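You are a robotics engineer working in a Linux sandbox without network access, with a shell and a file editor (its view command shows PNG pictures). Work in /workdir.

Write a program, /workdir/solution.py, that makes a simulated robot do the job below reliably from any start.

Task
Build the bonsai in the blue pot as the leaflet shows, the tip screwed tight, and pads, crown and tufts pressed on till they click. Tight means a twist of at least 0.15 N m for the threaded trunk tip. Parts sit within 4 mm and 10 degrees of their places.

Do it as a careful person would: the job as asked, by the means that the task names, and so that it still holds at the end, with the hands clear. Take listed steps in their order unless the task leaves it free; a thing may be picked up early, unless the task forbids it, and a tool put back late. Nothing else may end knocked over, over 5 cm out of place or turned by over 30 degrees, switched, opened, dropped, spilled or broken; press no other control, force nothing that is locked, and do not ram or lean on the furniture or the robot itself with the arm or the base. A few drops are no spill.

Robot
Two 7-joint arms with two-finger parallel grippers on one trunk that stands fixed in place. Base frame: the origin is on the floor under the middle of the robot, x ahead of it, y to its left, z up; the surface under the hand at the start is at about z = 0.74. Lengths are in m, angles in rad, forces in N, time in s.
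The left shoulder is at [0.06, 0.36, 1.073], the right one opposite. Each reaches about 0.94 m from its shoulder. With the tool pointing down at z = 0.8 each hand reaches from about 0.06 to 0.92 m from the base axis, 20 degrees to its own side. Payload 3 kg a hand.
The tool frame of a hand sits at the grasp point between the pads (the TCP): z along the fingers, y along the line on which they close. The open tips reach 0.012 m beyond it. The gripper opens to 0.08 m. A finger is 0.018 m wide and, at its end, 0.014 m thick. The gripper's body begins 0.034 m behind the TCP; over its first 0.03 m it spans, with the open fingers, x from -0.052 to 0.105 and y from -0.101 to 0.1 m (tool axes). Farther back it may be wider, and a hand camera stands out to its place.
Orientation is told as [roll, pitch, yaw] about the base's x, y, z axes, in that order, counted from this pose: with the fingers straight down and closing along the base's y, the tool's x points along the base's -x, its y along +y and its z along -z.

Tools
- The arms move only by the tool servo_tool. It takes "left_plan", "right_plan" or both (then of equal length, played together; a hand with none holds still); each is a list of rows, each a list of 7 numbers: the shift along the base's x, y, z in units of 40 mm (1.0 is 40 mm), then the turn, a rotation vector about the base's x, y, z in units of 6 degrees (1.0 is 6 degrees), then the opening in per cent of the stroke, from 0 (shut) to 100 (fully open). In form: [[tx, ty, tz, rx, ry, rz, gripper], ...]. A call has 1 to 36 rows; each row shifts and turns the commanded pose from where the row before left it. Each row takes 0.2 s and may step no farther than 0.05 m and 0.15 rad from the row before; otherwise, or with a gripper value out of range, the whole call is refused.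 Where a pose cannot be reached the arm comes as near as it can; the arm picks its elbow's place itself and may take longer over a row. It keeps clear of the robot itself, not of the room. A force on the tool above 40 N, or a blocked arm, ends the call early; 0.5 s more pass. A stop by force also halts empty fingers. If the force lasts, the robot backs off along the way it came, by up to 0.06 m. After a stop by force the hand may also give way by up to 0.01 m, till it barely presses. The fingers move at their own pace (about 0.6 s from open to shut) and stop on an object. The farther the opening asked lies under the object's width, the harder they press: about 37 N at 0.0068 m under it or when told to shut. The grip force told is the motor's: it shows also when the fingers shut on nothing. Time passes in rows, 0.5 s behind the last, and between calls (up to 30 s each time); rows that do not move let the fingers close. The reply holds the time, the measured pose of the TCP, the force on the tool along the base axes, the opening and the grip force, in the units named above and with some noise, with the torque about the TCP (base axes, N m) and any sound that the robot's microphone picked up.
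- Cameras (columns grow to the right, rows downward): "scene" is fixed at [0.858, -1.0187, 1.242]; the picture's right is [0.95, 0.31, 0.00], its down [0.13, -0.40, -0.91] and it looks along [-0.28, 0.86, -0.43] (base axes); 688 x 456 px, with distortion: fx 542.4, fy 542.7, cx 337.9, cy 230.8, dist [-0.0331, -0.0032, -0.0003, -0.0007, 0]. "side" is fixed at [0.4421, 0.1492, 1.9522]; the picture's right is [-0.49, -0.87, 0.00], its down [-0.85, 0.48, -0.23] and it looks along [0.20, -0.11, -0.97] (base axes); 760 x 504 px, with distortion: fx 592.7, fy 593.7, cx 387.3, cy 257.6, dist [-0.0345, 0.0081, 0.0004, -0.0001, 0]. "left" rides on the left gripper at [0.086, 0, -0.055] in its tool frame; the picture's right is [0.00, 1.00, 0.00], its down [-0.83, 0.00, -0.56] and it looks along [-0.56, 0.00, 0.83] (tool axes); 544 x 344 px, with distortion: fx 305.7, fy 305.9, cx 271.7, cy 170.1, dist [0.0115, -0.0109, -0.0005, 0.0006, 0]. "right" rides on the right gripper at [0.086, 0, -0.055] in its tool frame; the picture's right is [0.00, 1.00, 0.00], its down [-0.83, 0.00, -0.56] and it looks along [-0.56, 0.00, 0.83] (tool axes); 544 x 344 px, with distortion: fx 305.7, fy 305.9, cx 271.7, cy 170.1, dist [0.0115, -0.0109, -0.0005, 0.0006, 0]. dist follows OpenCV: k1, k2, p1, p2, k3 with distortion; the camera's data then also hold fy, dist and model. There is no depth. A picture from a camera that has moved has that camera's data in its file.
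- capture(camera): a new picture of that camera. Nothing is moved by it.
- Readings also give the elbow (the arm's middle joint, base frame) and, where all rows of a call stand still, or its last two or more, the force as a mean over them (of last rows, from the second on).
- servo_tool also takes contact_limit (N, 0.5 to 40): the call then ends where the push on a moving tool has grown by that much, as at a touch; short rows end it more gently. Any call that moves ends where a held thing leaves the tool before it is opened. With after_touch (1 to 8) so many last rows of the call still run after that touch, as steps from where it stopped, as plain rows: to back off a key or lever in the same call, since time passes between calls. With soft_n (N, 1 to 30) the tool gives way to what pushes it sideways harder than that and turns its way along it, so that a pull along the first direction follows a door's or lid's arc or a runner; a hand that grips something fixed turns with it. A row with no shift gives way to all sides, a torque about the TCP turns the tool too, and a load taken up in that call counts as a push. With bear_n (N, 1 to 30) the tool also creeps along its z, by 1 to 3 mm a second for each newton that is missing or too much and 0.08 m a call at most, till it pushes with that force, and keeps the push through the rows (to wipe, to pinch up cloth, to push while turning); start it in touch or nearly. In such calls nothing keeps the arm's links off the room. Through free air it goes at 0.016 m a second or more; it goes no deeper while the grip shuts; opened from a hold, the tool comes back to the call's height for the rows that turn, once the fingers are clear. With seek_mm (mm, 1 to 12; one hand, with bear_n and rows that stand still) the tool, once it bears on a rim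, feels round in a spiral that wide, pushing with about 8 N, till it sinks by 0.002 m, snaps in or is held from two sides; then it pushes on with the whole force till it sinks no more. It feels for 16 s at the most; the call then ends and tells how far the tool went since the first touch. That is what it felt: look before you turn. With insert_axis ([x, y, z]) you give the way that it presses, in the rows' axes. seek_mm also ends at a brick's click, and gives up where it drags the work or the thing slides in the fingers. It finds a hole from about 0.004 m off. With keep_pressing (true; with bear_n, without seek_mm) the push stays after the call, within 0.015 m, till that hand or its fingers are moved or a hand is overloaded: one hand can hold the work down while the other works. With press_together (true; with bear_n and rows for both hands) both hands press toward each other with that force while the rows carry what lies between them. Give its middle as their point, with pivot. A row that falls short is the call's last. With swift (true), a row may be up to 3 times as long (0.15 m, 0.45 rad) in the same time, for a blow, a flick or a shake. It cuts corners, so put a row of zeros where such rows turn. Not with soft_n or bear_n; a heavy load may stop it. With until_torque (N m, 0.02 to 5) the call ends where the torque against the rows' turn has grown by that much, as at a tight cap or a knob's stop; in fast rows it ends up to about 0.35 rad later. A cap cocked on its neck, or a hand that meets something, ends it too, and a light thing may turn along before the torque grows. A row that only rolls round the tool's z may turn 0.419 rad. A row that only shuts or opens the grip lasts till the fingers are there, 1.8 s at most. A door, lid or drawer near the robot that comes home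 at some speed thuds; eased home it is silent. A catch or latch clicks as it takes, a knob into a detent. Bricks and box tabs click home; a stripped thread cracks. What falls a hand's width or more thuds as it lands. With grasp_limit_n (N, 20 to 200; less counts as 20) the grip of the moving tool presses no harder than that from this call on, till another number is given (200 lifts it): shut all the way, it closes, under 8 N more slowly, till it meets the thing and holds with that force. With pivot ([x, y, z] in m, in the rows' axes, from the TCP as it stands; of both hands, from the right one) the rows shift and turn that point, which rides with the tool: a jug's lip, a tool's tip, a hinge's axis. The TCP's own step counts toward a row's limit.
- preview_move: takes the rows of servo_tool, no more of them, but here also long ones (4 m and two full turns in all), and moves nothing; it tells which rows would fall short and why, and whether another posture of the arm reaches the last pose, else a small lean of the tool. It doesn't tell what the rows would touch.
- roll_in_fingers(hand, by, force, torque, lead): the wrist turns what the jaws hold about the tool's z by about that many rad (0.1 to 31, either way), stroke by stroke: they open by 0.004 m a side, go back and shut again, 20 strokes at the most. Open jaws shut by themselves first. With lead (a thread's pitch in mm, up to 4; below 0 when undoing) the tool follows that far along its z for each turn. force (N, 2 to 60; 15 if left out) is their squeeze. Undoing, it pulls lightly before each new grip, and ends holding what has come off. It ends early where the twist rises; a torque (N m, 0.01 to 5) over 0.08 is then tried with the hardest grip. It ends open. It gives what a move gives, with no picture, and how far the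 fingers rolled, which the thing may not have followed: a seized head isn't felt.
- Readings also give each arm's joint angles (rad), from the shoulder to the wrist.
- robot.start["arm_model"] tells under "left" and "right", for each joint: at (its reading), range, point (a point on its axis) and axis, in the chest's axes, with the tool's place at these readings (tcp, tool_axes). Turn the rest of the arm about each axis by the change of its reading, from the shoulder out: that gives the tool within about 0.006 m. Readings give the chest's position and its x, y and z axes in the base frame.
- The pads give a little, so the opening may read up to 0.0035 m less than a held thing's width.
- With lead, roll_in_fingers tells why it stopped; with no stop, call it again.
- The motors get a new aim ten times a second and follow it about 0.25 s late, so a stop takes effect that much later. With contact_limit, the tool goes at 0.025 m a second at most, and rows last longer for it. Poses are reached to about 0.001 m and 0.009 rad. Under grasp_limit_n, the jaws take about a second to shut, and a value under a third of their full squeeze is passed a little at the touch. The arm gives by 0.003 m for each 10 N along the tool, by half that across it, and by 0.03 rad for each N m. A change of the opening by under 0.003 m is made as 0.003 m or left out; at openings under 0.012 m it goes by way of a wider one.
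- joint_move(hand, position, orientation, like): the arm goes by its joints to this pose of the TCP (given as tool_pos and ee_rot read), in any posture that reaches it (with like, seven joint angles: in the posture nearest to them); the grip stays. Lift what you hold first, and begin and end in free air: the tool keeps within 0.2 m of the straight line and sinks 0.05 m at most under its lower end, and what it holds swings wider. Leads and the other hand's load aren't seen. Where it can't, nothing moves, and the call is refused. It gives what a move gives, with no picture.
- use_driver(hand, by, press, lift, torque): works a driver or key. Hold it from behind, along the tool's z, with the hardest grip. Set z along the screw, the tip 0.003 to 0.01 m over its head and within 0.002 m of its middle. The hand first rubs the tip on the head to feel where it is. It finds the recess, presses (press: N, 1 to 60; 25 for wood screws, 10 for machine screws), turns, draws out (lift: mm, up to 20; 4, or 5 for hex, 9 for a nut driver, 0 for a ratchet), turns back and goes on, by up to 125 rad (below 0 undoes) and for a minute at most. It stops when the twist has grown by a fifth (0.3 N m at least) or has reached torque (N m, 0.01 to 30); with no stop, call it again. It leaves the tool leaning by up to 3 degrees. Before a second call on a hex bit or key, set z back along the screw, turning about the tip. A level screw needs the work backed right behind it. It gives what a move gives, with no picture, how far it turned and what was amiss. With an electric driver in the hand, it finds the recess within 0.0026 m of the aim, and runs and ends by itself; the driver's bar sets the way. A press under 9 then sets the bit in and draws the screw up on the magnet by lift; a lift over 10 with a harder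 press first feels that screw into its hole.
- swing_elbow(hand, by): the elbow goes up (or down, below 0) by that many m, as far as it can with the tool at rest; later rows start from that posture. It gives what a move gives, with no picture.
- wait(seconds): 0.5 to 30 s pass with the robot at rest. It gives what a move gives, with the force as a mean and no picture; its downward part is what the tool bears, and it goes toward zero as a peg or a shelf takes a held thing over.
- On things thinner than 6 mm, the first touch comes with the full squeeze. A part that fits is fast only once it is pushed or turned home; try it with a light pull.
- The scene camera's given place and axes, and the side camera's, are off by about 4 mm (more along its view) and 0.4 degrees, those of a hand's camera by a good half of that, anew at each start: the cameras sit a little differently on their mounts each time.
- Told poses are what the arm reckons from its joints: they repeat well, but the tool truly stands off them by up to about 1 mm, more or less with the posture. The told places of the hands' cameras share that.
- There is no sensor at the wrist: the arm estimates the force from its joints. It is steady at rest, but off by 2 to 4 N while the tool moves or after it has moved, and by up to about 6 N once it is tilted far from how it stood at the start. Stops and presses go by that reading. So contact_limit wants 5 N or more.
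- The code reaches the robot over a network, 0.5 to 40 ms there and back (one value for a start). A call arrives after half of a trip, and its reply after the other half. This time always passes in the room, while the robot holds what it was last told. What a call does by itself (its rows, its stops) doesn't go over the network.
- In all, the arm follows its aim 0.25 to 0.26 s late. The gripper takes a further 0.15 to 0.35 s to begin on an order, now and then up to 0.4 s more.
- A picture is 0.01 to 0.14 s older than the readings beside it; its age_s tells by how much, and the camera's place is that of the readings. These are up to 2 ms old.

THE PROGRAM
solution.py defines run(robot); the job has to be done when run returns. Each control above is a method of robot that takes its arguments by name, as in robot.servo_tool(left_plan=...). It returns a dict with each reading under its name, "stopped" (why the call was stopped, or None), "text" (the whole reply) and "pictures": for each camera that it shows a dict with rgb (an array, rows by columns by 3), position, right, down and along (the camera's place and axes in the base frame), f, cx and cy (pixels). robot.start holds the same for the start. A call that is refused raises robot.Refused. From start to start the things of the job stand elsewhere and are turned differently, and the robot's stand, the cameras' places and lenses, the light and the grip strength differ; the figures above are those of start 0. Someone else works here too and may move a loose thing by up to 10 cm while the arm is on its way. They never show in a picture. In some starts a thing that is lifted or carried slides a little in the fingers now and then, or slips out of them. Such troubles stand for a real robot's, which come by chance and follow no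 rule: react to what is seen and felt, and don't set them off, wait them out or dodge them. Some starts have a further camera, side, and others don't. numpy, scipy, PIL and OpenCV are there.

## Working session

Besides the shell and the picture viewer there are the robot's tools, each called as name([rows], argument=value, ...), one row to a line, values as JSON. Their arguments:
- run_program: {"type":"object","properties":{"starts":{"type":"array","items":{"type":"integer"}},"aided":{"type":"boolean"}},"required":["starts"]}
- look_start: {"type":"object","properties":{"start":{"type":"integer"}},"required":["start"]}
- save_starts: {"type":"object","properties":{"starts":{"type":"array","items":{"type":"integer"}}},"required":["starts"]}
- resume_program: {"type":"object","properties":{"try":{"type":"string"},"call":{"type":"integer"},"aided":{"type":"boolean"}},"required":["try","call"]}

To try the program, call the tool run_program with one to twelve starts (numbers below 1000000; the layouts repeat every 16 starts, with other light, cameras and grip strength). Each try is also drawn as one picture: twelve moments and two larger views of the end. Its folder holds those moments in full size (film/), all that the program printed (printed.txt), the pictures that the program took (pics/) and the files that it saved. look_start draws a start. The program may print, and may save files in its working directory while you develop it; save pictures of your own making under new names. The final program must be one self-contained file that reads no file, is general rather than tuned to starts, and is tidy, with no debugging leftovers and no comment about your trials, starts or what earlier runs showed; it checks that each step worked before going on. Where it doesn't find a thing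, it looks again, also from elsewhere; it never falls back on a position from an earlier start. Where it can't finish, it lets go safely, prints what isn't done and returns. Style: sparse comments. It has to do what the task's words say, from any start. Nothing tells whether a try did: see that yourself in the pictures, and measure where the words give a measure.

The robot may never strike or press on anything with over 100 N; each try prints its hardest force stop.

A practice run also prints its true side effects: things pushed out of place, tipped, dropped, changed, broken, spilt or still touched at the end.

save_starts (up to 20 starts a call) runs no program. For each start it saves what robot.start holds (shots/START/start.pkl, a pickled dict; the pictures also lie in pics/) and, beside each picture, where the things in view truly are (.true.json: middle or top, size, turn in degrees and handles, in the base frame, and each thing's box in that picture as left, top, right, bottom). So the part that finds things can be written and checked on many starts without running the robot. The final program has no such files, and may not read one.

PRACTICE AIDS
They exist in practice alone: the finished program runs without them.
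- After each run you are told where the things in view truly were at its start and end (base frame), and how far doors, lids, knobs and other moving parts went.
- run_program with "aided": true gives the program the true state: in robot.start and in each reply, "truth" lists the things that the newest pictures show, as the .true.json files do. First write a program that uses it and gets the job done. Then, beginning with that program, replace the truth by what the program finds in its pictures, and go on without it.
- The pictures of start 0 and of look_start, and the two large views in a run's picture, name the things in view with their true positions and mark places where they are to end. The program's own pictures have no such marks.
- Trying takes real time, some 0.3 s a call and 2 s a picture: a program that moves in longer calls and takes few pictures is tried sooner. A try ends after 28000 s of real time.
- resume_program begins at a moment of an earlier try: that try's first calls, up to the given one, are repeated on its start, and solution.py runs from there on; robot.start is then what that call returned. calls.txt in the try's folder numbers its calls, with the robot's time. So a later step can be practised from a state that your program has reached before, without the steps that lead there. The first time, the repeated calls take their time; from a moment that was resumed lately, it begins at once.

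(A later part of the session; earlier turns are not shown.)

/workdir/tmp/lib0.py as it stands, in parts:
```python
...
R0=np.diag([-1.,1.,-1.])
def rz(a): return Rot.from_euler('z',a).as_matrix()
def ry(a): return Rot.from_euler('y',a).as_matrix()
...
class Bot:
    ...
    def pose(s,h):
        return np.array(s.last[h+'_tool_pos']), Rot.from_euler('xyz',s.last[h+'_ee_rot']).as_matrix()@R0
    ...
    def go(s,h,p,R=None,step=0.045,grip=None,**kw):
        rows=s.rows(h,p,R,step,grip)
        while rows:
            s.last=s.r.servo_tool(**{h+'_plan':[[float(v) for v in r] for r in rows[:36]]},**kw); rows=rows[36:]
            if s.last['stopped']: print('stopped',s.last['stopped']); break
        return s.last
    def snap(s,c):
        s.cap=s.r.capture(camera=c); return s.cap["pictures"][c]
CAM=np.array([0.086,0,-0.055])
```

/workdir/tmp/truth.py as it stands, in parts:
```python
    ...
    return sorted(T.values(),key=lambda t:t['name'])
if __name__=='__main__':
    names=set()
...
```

View /workdir/tmp/a.png

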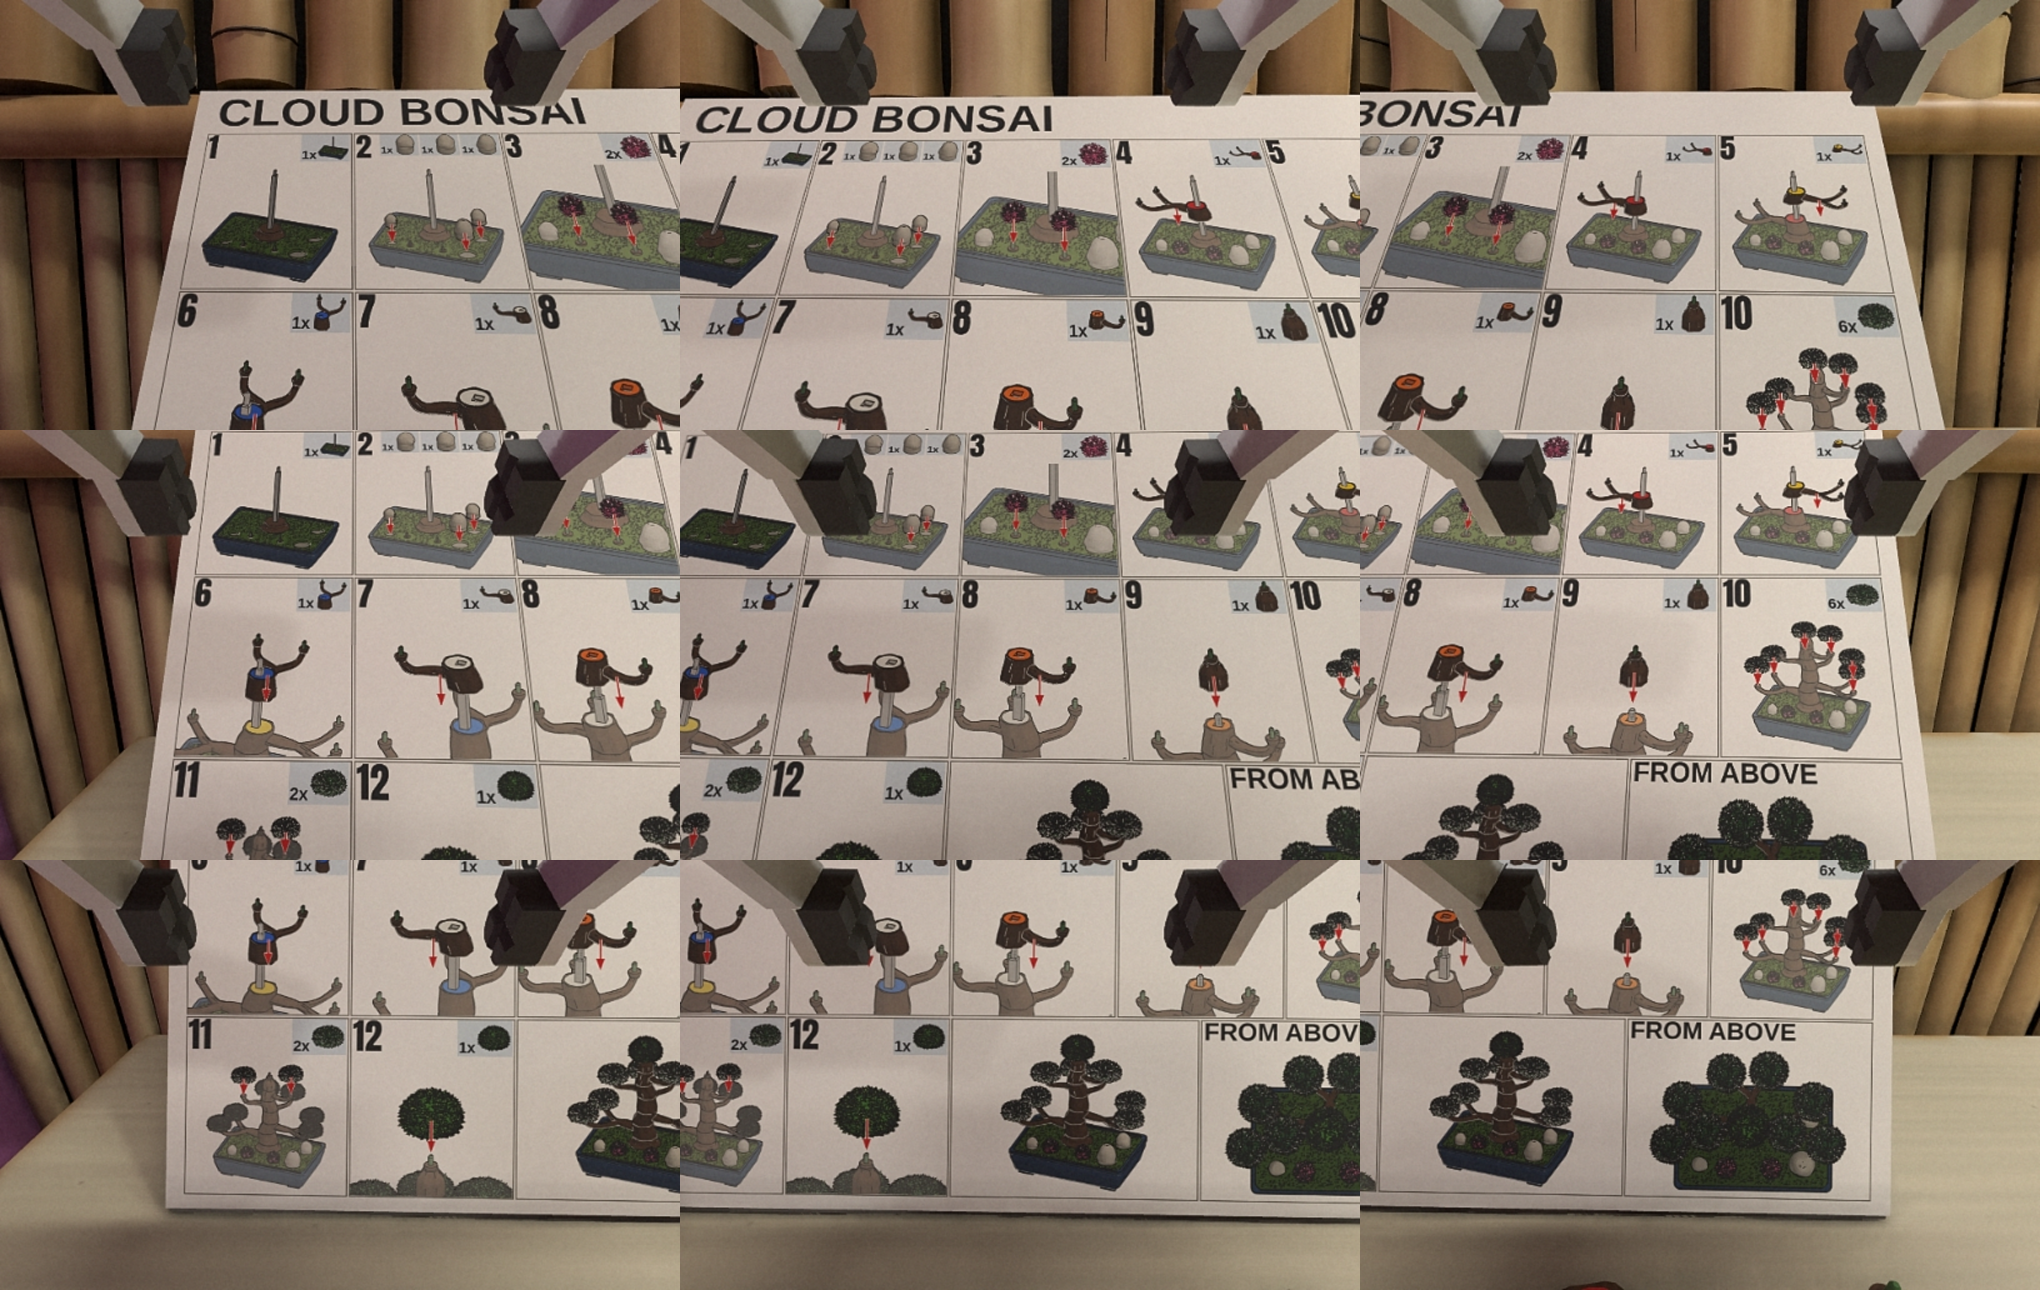

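```bash
cd /workdir; python3 -c "
import cv2,numpy as np,glob
P='runs/003_start0/pics/'
def cr(n,x0,y0,x1,y1,k=4):
    im=cv2.imread(P+n+'_left.png')[::-1,::-1]
    return cv2.resize(im[y0:y0+170,x0:x0+150],None,fx=k,fy=k,interpolation=cv2.INTER_CUBIC)
a=np.hstack([cr('004',95,95,0,0),cr('002',155,95,0,0),cr('002',285,95,0,0)])
b=np.hstack([cr('016',60,115,0,0),cr('016',225,115,0,0),cr('016',250,115,0,0)])
b[:,1200:]=cr('009',100,105,0,0)[:,:]
b[:,1200:]=cr('009',280,105,0,0)[:,:]
o=np.vstack([a,b]); o=(255*(o/255.)**0.7).astype(np.uint8)
cv2.imwrite('tmp/a.png',o)"
```

```text
(no output)
```

View /workdir/tmp/a.png

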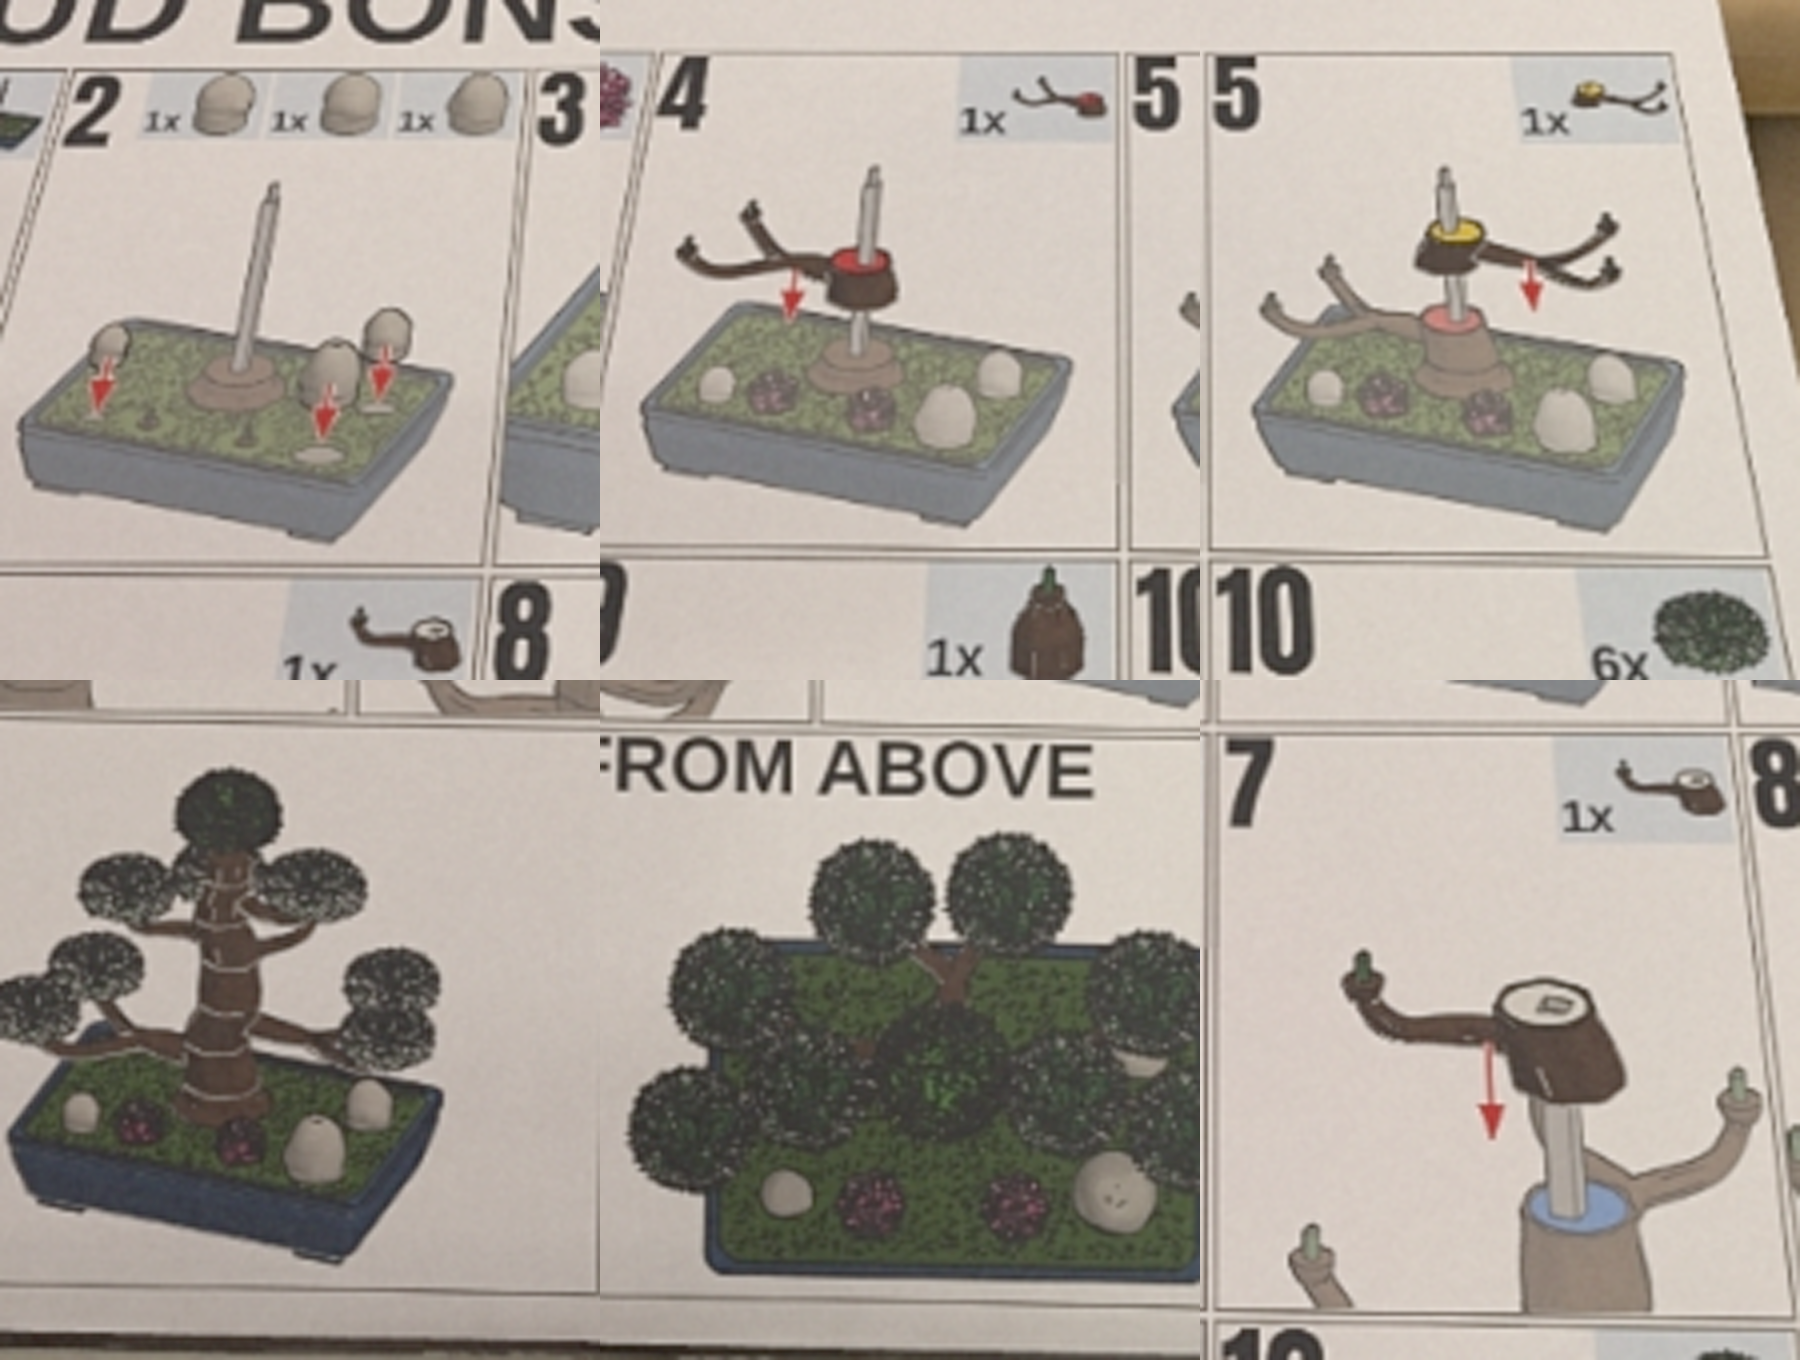

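```bash
cd /workdir; cat >> tmp/lib0.py <<'E'
LOOK=np.array([-0.5635,0,0.8261])
def view(b,h,target,yaw,pitch,dist,grip=None):
    R=rz(np.radians(yaw))@ry(-np.radians(pitch))@R0
    p=np.array(target)-R@LOOK*dist-R@CAM
    r=b.go(h,p,R,grip=grip)
    print(h,np.round(target,3),yaw,pitch,dist,np.round(p,3),np.round(b.pose(h)[0]-p,3),[k for k in r if 'reach' in k])
    return b.snap(h)
E
cat tmp/lib0.py > solution.py; cat >> solution.py <<'E'
def run(robot):
    b=Bot(robot)
    b.go('right',[0.4,-0.45,1.06])
    T=dict(yellow=[0.60,0.355,0.77],white=[0.489,0.243,0.76],blue=[0.595,0.156,0.77],orange=[0.70,0.189,0.77])
    for k,t in T.items():
        d=0.19 if k in('yellow','blue') else 0.17
        seq=[(0,-25),(60,0),(0,0),(-60,0),(-120,0),(-180,0),(-120,-25),(-60,-25)]
        for yaw,pitch in seq:
            if k in('blue','orange') and yaw==-120 and False: continue
            view(b,'left',t,yaw,pitch,d)
    b.go('left',[0.6,0.3,1.05],R0)
E
```

```text
(no output)
```

run_program(starts=[0])

```text
start 0: the program ran to its end; ended at 75 s after 66 calls; force stops 0; side effects: none; picture: runs/004_start0/film.png
truly, at the start (base frame, m): glazed pot middle [0.72, -0.035, 0.839], turned -78.0 degrees; large rock middle [0.581, 0.051, 0.76], turned -60.0 degrees; medium rock middle [0.597, -0.028, 0.755], turned 109.0 degrees; small rock middle [0.511, -0.069, 0.753], turned -135.0 degrees; thickest trunk section middle [0.868, 0.169, 0.755], turned 86.0 degrees; thick trunk section middle [0.614, 0.353, 0.768], turned -4.0 degrees; medium trunk section middle [0.601, 0.156, 0.768], turned -91.0 degrees; thin trunk section middle [0.489, 0.243, 0.759], turned 76.0 degrees; thinnest trunk section middle [0.703, 0.189, 0.768], turned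 4.0 degrees; blossom tuft middle [0.856, -0.023, 0.75], turned 152.0 degrees; blossom tuft middle [0.581, -0.191, 0.75], turned 3.0 degrees; foliage pad middle [0.683, -0.497, 0.75], turned 6.0 degrees; foliage pad middle [0.539, -0.296, 0.75], turned 144.0 degrees; foliage pad middle [0.563, -0.467, 0.75], turned 43.0 degrees; foliage pad middle [0.583, -0.094, 0.75], turned 0.0 degrees; foliage pad middle [0.788, -0.349, 0.75], turned 141.0 degrees
truly, at the end (base frame, m): glazed pot middle [0.72, -0.035, 0.839], turned -78.0 degrees; large rock middle [0.581, 0.051, 0.76], turned -60.0 degrees; medium rock middle [0.597, -0.028, 0.755], turned 109.0 degrees; small rock middle [0.511, -0.069, 0.753], turned -135.0 degrees; thickest trunk section middle [0.868, 0.169, 0.755], turned 86.0 degrees; thick trunk section middle [0.614, 0.353, 0.768], turned -4.0 degrees; medium trunk section middle [0.601, 0.156, 0.768], turned -91.0 degrees; thin trunk section middle [0.489, 0.243, 0.759], turned 76.0 degrees; thinnest trunk section middle [0.703, 0.189, 0.768], turned 4.0 degrees; blossom tuft middle [0.856, -0.023, 0.75], turned 152.0 degrees; blossom tuft middle [0.581, -0.191, 0.75], turned 3.0 degrees; foliage pad middle [0.683, -0.497, 0.75], turned 6.0 degrees; foliage pad middle [0.539, -0.296, 0.75], turned 144.0 degrees; foliage pad middle [0.563, -0.467, 0.75], turned 43.0 degrees; foliage pad middle [0.583, -0.094, 0.75], turned 0.0 degrees; foliage pad middle [0.788, -0.349, 0.75], turned 141.0 degrees
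] []
left [0.6   0.355 0.77 ] 60 0 0.19 [0.589 0.337 0.872] [0. 0. 0.] []
left [0.6   0.355 0.77 ] 0 0 0.19 [0.579 0.355 0.872] [ 0. -0.  0.] []
left [0.6   0.355 0.77 ] -60 0 0.19 [0.589 0.373 0.872] [ 0.    -0.001 -0.001] []
left [0.6   0.355 0.77 ] -120 0 0.19 [0.611 0.373 0.872] [-0.001  0.001  0.   ] []
left [0.6   0.355 0.77 ] -180 0 0.19 [0.621 0.355 0.872] [ 0.001 -0.001  0.   ] []
left [0.6   0.355 0.77 ] -120 -25 0.19 [0.588 0.334 0.871] [ 0. -0.  0.] []
left [0.6   0.355 0.77 ] -60 -25 0.19 [0.612 0.334 0.871] [ 0.    -0.001 -0.001] []
left [0.489 0.243 0.76 ] 0 -25 0.17 [0.516 0.243 0.842] [-0.     0.001  0.001] []
left [0.489 0.243 0.76 ] 60 0 0.17 [0.484 0.235 0.845] [-0.    -0.    -0.001] []
left [0.489 0.243 0.76 ] 0 0 0.17 [0.479 0.243 0.845] [ 0.001  0.    -0.   ] []
left [0.489 0.243 0.76 ] -60 0 0.17 [0.484 0.251 0.845] [-0.001 -0.    -0.   ] []
left [0.489 0.243 0.76 ] -120 0 0.17 [0.494 0.251 0.845] [ 0.001 -0.    -0.   ] []
left [0.489 0.243 0.76 ] -180 0 0.17 [0.499 0.243 0.845] [-0.001 -0.     0.   ] []
left [0.489 0.243 0.76 ] -120 -25 0.17 [0.475 0.219 0.842] [ 0.     0.001 -0.   ] []
left [0.489 0.243 0.76 ] -60 -25 0.17 [0.503 0.219 0.842] [ 0.001 -0.     0.   ] []
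left [0.595 0.156 0.77 ] 0 -25 0.19 [0.619 0.156 0.871] [-0.    -0.001 -0.   ] []
left [0.595 0.156 0.77 ] 60 0 0.19 [0.584 0.138 0.872] [ 0.001  0.    -0.   ] []
left [0.595 0.156 0.77 ] 0 0 0.19 [0.574 0.156 0.872] [-0.001  0.001  0.   ] []
left [0.595 0.156 0.77 ] -60 0 0.19 [0.584 0.174 0.872] [-0. -0. -0.] []
left [0.595 0.156 0.77 ] -120 0 0.19 [0.606 0.174 0.872] [ 0.001 -0.     0.001] []
left [0.595 0.156 0.77 ] -180 0 0.19 [0.616 0.156 0.872] [ 0.  0. -0.] []
left [0.595 0.156 0.77 ] -120 -25 0.19 [0.583 0.135 0.871] [0.    0.001 0.   ] []
left [0.595 0.156 0.77 ] -60 -25 0.19 [0.607 0.135 0.871] [ 0.    -0.001  0.001] []
left [0.7   0.189 0.77 ] 0 -25 0.17 [0.727 0.189 0.852] [-0.     0.    -0.001] []
left [0.7   0.189 0.77 ] 60 0 0.17 [0.695 0.181 0.855] [ 0.     0.001 -0.   ] []
left [0.7   0.189 0.77 ] 0 0 0.17 [0.69  0.189 0.855] [-0.001 -0.001 -0.001] []
left [0.7   0.189 0.77 ] -60 0 0.17 [0.695 0.197 0.855] [ 0.001 -0.001  0.001] []
left [0.7   0.189 0.77 ] -120 0 0.17 [0.705 0.197 0.855] [ 0.     0.001 -0.   ] []
left [0.7   0.189 0.77 ] -180 0 0.17 [0.71  0.189 0.855] [ 0.  0. -0.] []
left [0.7   0.189 0.77 ] -120 -25 0.17 [0.686 0.165 0.852] [0.    0.001 0.   ] []
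left [0.7   0.189 0.77 ] -60 -25 0.17 [0.714 0.165 0.852] [-0.001 -0.001 -0.   ] []
```

```bash
cd /workdir; cat > tmp/mont.py <<'E'
import cv2,numpy as np,glob,sys,os
def mont(ims,cols,out='/workdir/tmp/a.png',labels=None):
    h=max(i.shape[0] for i in ims);w=max(i.shape[1] for i in ims)
    rows=(len(ims)+cols-1)//cols
    o=np.zeros((rows*h,cols*w,3),np.uint8)
    for k,i in enumerate(ims):
        i=i.copy()
        if labels: cv2.putText(i,str(labels[k]),(3,14),0,0.5,(255,255,0),1)
        o[k//cols*h:k//cols*h+i.shape[0],k%cols*w:k%cols*w+i.shape[1]]=i
    cv2.imwrite(out,o)
if __name__=='__main__':
    d=sys.argv[1]; a,b=int(sys.argv[2]),int(sys.argv[3]); cols=int(sys.argv[4]); k=float(sys.argv[5]) if len(sys.argv)>5 else 1
    f=[x for x in sorted(glob.glob(d+'/pics/*.png')) if '000_' not in x][a:b]
    ims=[cv2.imread(x) for x in f]
    if len(sys.argv)>6:
        x0,y0,x1,y1=map(int,sys.argv[6].split(',')); ims=[i[y0:y1,x0:x1] for i in ims]
    ims=[cv2.resize(i,None,fx=k,fy=k,interpolation=cv2.INTER_CUBIC if k>1 else cv2.INTER_AREA) for i in ims]
    mont(ims,cols,labels=[os.path.basename(x)[:-4] for x in f])
E
python3 tmp/mont.py runs/004_start0 0 16 4 1.6 130,50,410,280
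```

```text
(no output)
```

View /workdir/tmp/a.png

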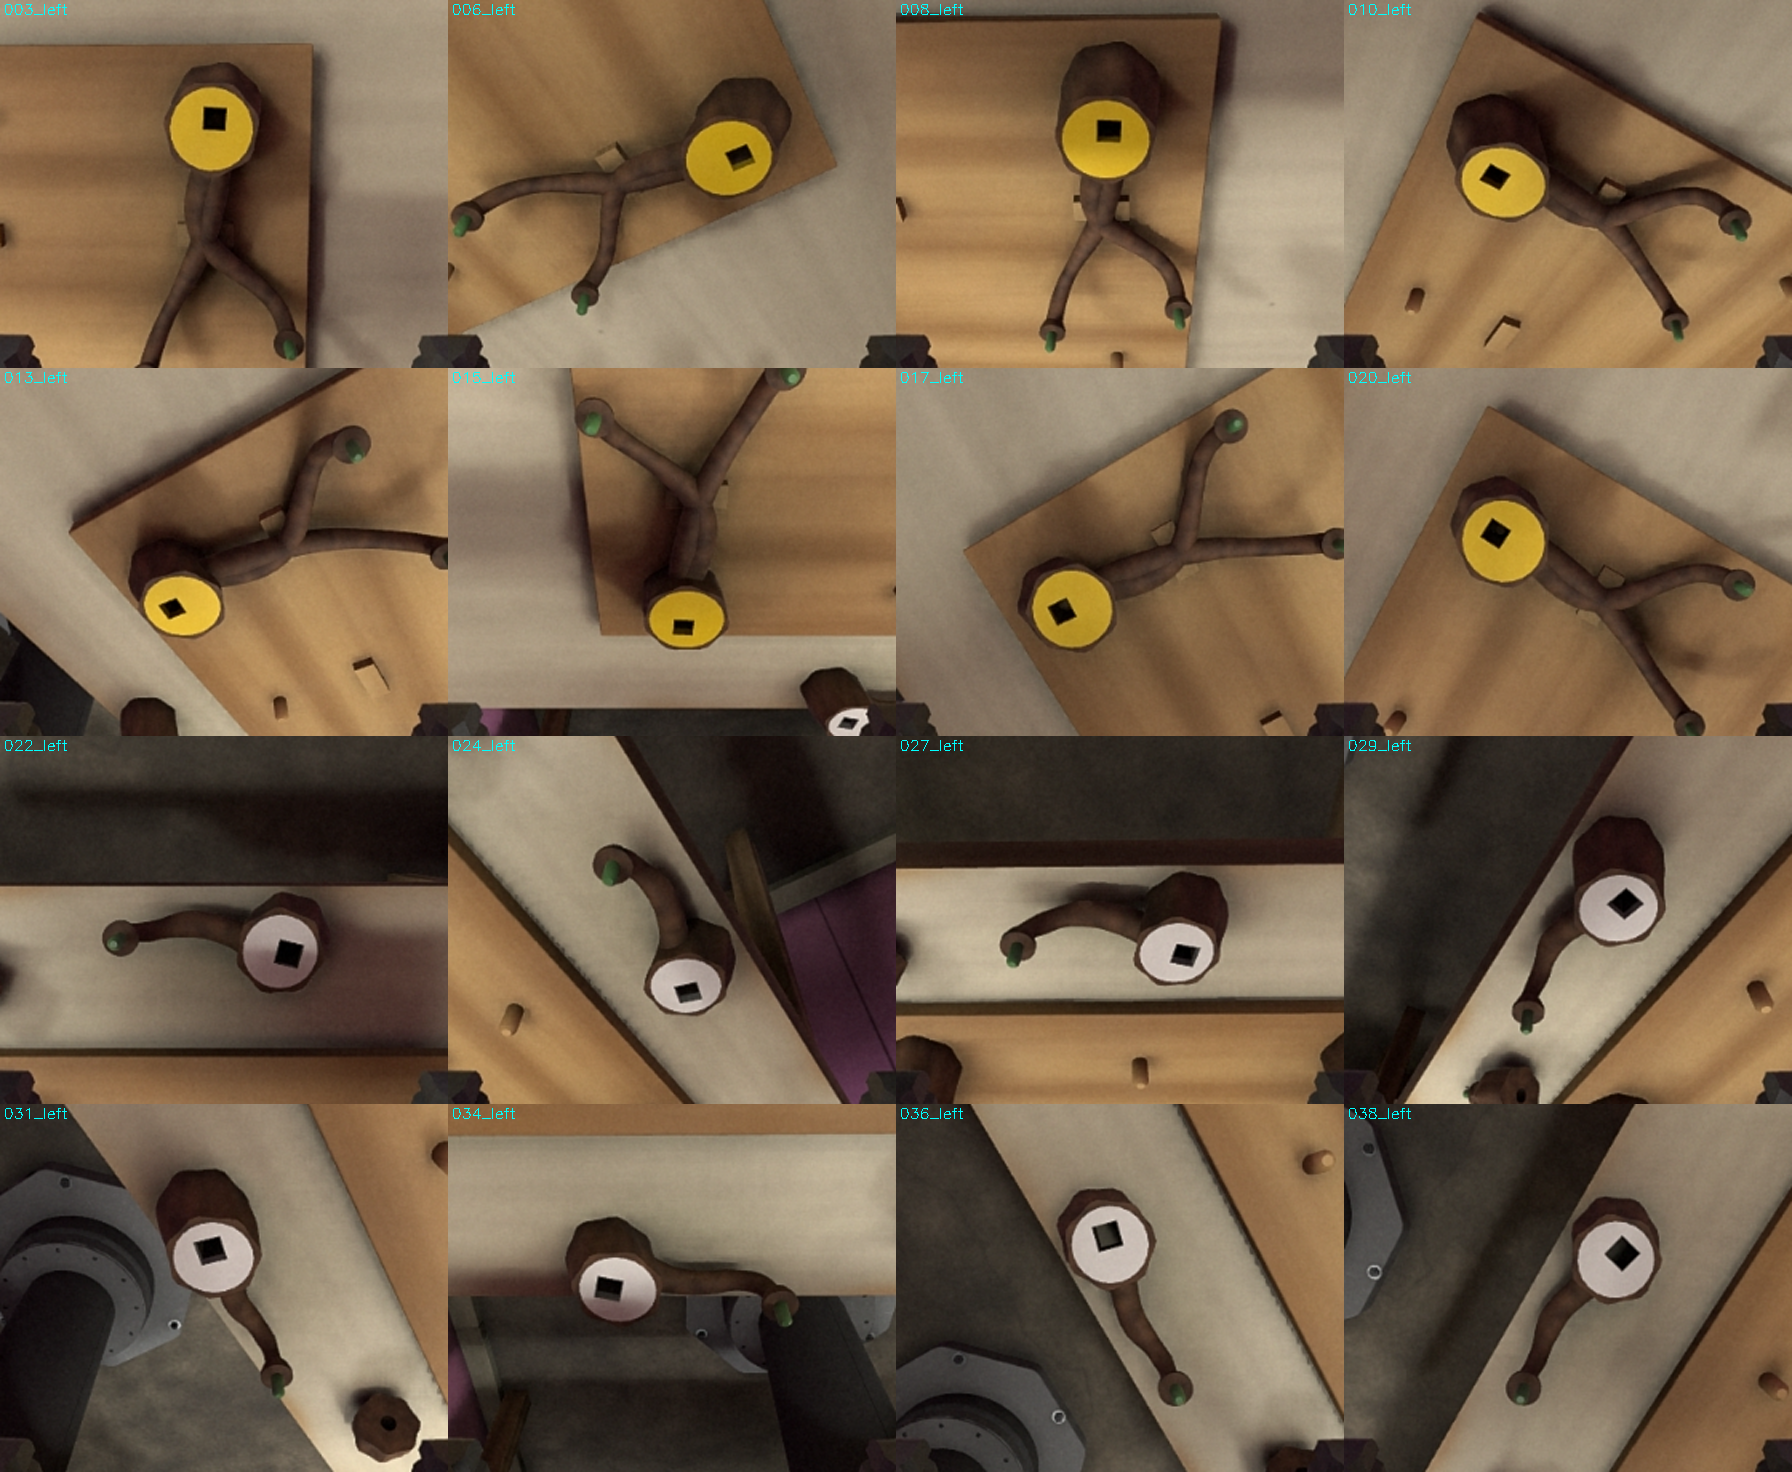

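```bash
cd /workdir; cat tmp/lib0.py > solution.py; cat >> solution.py <<'E'
def run(robot):
    b=Bot(robot)
    b.go('left',[0.5,0.45,1.06])
    pot=np.array([0.72,-0.035,0.80])
    for yaw,pitch in [(0,0),(-60,0),(0,-30),(60,0),(120,0),(180,0)]:
        view(b,'right',pot,yaw,pitch,0.26)
    b.go('right',[0.6,-0.15,1.05],rz(1.57)@R0)
    rod=np.array([0.728,-0.028,0.90])
    for yaw,pitch in [(90,35),(45,35),(0,35)]:
        view(b,'right',rod,yaw,pitch,0.17)
    b.go('right',[0.5,-0.2,1.05],R0)
    for t in ([0.539,-0.296,0.75],[0.581,-0.191,0.75],[0.511,-0.069,0.75]):
        for yaw,pitch in [(0,-30),(0,0),(0,30)]:
            view(b,'right',t,yaw,pitch,0.15)
    view(b,'right',[0.585,0.01,0.76],0,35,0.2)
    b.go('right',[0.5,-0.1,1.0],R0)
    for yaw,pitch in [(0,-30),(0,0),(0,30)]:
        view(b,'right',[0.835,-0.33,0.75],yaw,pitch,0.16)
    b.go('right',[0.5,-0.4,1.05],R0)
    for yaw,pitch in [(0,-30),(0,0),(0,30),(-60,0),(-120,0),(-180,0),(-90,30)]:
        view(b,'left',[0.50,0.135,0.75],yaw,pitch,0.16)
    b.go('left',[0.7,0.25,1.0],R0)
    for yaw,pitch in [(0,0),(0,20),(-45,0),(-80,-10),(45,-10)]:
        view(b,'left',[0.868,0.169,0.76],yaw,pitch,0.2)
    b.go('left',[0.6,0.3,1.05],R0)
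E
```

```text
(no output)
```

run_program(starts=[0])

```text
start 0: the program ran to its end; ended at 86 s after 75 calls; force stops 0; side effects: none; picture: runs/005_start0/film.png
truly, at the start (base frame, m): glazed pot middle [0.72, -0.035, 0.839], turned -78.0 degrees; large rock middle [0.581, 0.051, 0.76], turned -60.0 degrees; medium rock middle [0.597, -0.028, 0.755], turned 109.0 degrees; small rock middle [0.511, -0.069, 0.753], turned -135.0 degrees; thickest trunk section middle [0.868, 0.169, 0.755], turned 86.0 degrees; thick trunk section middle [0.614, 0.353, 0.768], turned -4.0 degrees; medium trunk section middle [0.601, 0.156, 0.768], turned -91.0 degrees; thin trunk section middle [0.489, 0.243, 0.759], turned 76.0 degrees; thinnest trunk section middle [0.703, 0.189, 0.768], turned 4.0 degrees; blossom tuft middle [0.856, -0.023, 0.75], turned 152.0 degrees; blossom tuft middle [0.581, -0.191, 0.75], turned 3.0 degrees; foliage pad middle [0.683, -0.497, 0.75], turned 6.0 degrees; foliage pad middle [0.539, -0.296, 0.75], turned 144.0 degrees; foliage pad middle [0.563, -0.467, 0.75], turned 43.0 degrees; foliage pad middle [0.583, -0.094, 0.75], turned 0.0 degrees; foliage pad middle [0.788, -0.349, 0.75], turned 141.0 degrees
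truly, at the end (base frame, m): glazed pot middle [0.72, -0.035, 0.839], turned -78.0 degrees; large rock middle [0.581, 0.051, 0.76], turned -60.0 degrees; medium rock middle [0.597, -0.028, 0.755], turned 109.0 degrees; small rock middle [0.511, -0.069, 0.753], turned -135.0 degrees; thickest trunk section middle [0.868, 0.169, 0.755], turned 86.0 degrees; thick trunk section middle [0.614, 0.353, 0.768], turned -4.0 degrees; medium trunk section middle [0.601, 0.156, 0.768], turned -91.0 degrees; thin trunk section middle [0.489, 0.243, 0.759], turned 76.0 degrees; thinnest trunk section middle [0.703, 0.189, 0.768], turned 4.0 degrees; blossom tuft middle [0.856, -0.023, 0.75], turned 152.0 degrees; blossom tuft middle [0.581, -0.191, 0.75], turned 3.0 degrees; foliage pad middle [0.683, -0.497, 0.75], turned 6.0 degrees; foliage pad middle [0.539, -0.296, 0.75], turned 144.0 degrees; foliage pad middle [0.563, -0.467, 0.75], turned 43.0 degrees; foliage pad middle [0.583, -0.094, 0.75], turned 0.0 degrees; foliage pad middle [0.788, -0.349, 0.75], turned 141.0 degrees
9  ] 90 35 0.17 [ 0.728 -0.085  0.964] [-0.001  0.001  0.   ] []
right [ 0.728 -0.028  0.9  ] 45 35 0.17 [ 0.688 -0.068  0.964] [ 0.001 -0.001  0.   ] []
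right [ 0.728 -0.028  0.9  ] 0 35 0.17 [ 0.671 -0.028  0.964] [-0.     0.    -0.001] []
right [ 0.539 -0.296  0.75 ] 0 -30 0.15 [ 0.575 -0.296  0.809] [ 0.    -0.     0.001] []
right [ 0.539 -0.296  0.75 ] 0 0 0.15 [ 0.54  -0.296  0.819] [ 0.     0.    -0.001] []
right [ 0.539 -0.296  0.75 ] 0 30 0.15 [ 0.506 -0.296  0.81 ] [-0.  0. -0.] []
right [ 0.581 -0.191  0.75 ] 0 -30 0.15 [ 0.617 -0.191  0.809] [-0.    -0.001 -0.001] []
right [ 0.581 -0.191  0.75 ] 0 0 0.15 [ 0.582 -0.191  0.819] [ 0. -0.  0.] []
right [ 0.581 -0.191  0.75 ] 0 30 0.15 [ 0.548 -0.191  0.81 ] [0.    0.    0.001] []
right [ 0.511 -0.069  0.75 ] 0 -30 0.15 [ 0.547 -0.069  0.809] [-0.001 -0.001 -0.   ] []
right [ 0.511 -0.069  0.75 ] 0 0 0.15 [ 0.512 -0.069  0.819] [0.    0.001 0.   ] []
right [ 0.511 -0.069  0.75 ] 0 30 0.15 [ 0.478 -0.069  0.81 ] [ 0.     0.001 -0.001] []
right [0.585 0.01  0.76 ] 0 35 0.2 [0.5   0.01  0.835] [ 0.    -0.001  0.001] []
right [ 0.835 -0.33   0.75 ] 0 -30 0.16 [ 0.87  -0.33   0.819] [-0.094  0.056  0.045] ['right hand out of reach, approached as far as the arm can']
right [ 0.835 -0.33   0.75 ] 0 0 0.16 [ 0.831 -0.33   0.827] [-0.001  0.     0.   ] []
right [ 0.835 -0.33   0.75 ] 0 30 0.16 [ 0.793 -0.33   0.815] [ 0.001  0.    -0.001] []
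left [0.5   0.135 0.75 ] 0 -30 0.16 [0.535 0.135 0.819] [-0.001  0.002  0.001] []
left [0.5   0.135 0.75 ] 0 0 0.16 [0.496 0.135 0.827] [ 0.001 -0.001  0.   ] []
left [0.5   0.135 0.75 ] 0 30 0.16 [0.458 0.135 0.815] [ 0.     0.    -0.001] []
left [0.5   0.135 0.75 ] -60 0 0.16 [0.498 0.139 0.827] [-0.  0.  0.] []
left [0.5   0.135 0.75 ] -120 0 0.16 [0.502 0.139 0.827] [-0.001  0.     0.   ] []
left [0.5   0.135 0.75 ] -180 0 0.16 [0.504 0.135 0.827] [ 0.001 -0.     0.   ] []
left [0.5   0.135 0.75 ] -90 30 0.16 [0.5   0.177 0.815] [ 0.    -0.     0.001] []
left [0.868 0.169 0.76 ] 0 0 0.2 [0.841 0.169 0.87 ] [-0.    -0.001  0.001] []
left [0.868 0.169 0.76 ] 0 20 0.2 [0.805 0.169 0.854] [ 0.     0.001 -0.001] []
left [0.868 0.169 0.76 ] -45 0 0.2 [0.849 0.188 0.87 ] [-0.002  0.001 -0.001] []
left [0.868 0.169 0.76 ] -80 -10 0.2 [0.867 0.176 0.873] [-0.019  0.012 -0.003] ['left hand out of reach, approached as far as the arm can']
left [0.868 0.169 0.76 ] 45 -10 0.2 [0.863 0.164 0.873] [-0.016  0.024 -0.003] ['left hand out of reach, approached as far as the arm can']
```

```bash
cd /workdir; python3 tmp/mont.py runs/005_start0 0 9 3 1.2; cp tmp/a.png tmp/b.png; python3 tmp/mont.py runs/005_start0 9 29 5 2.2 190,100,350,240
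```

```text
(no output)
```

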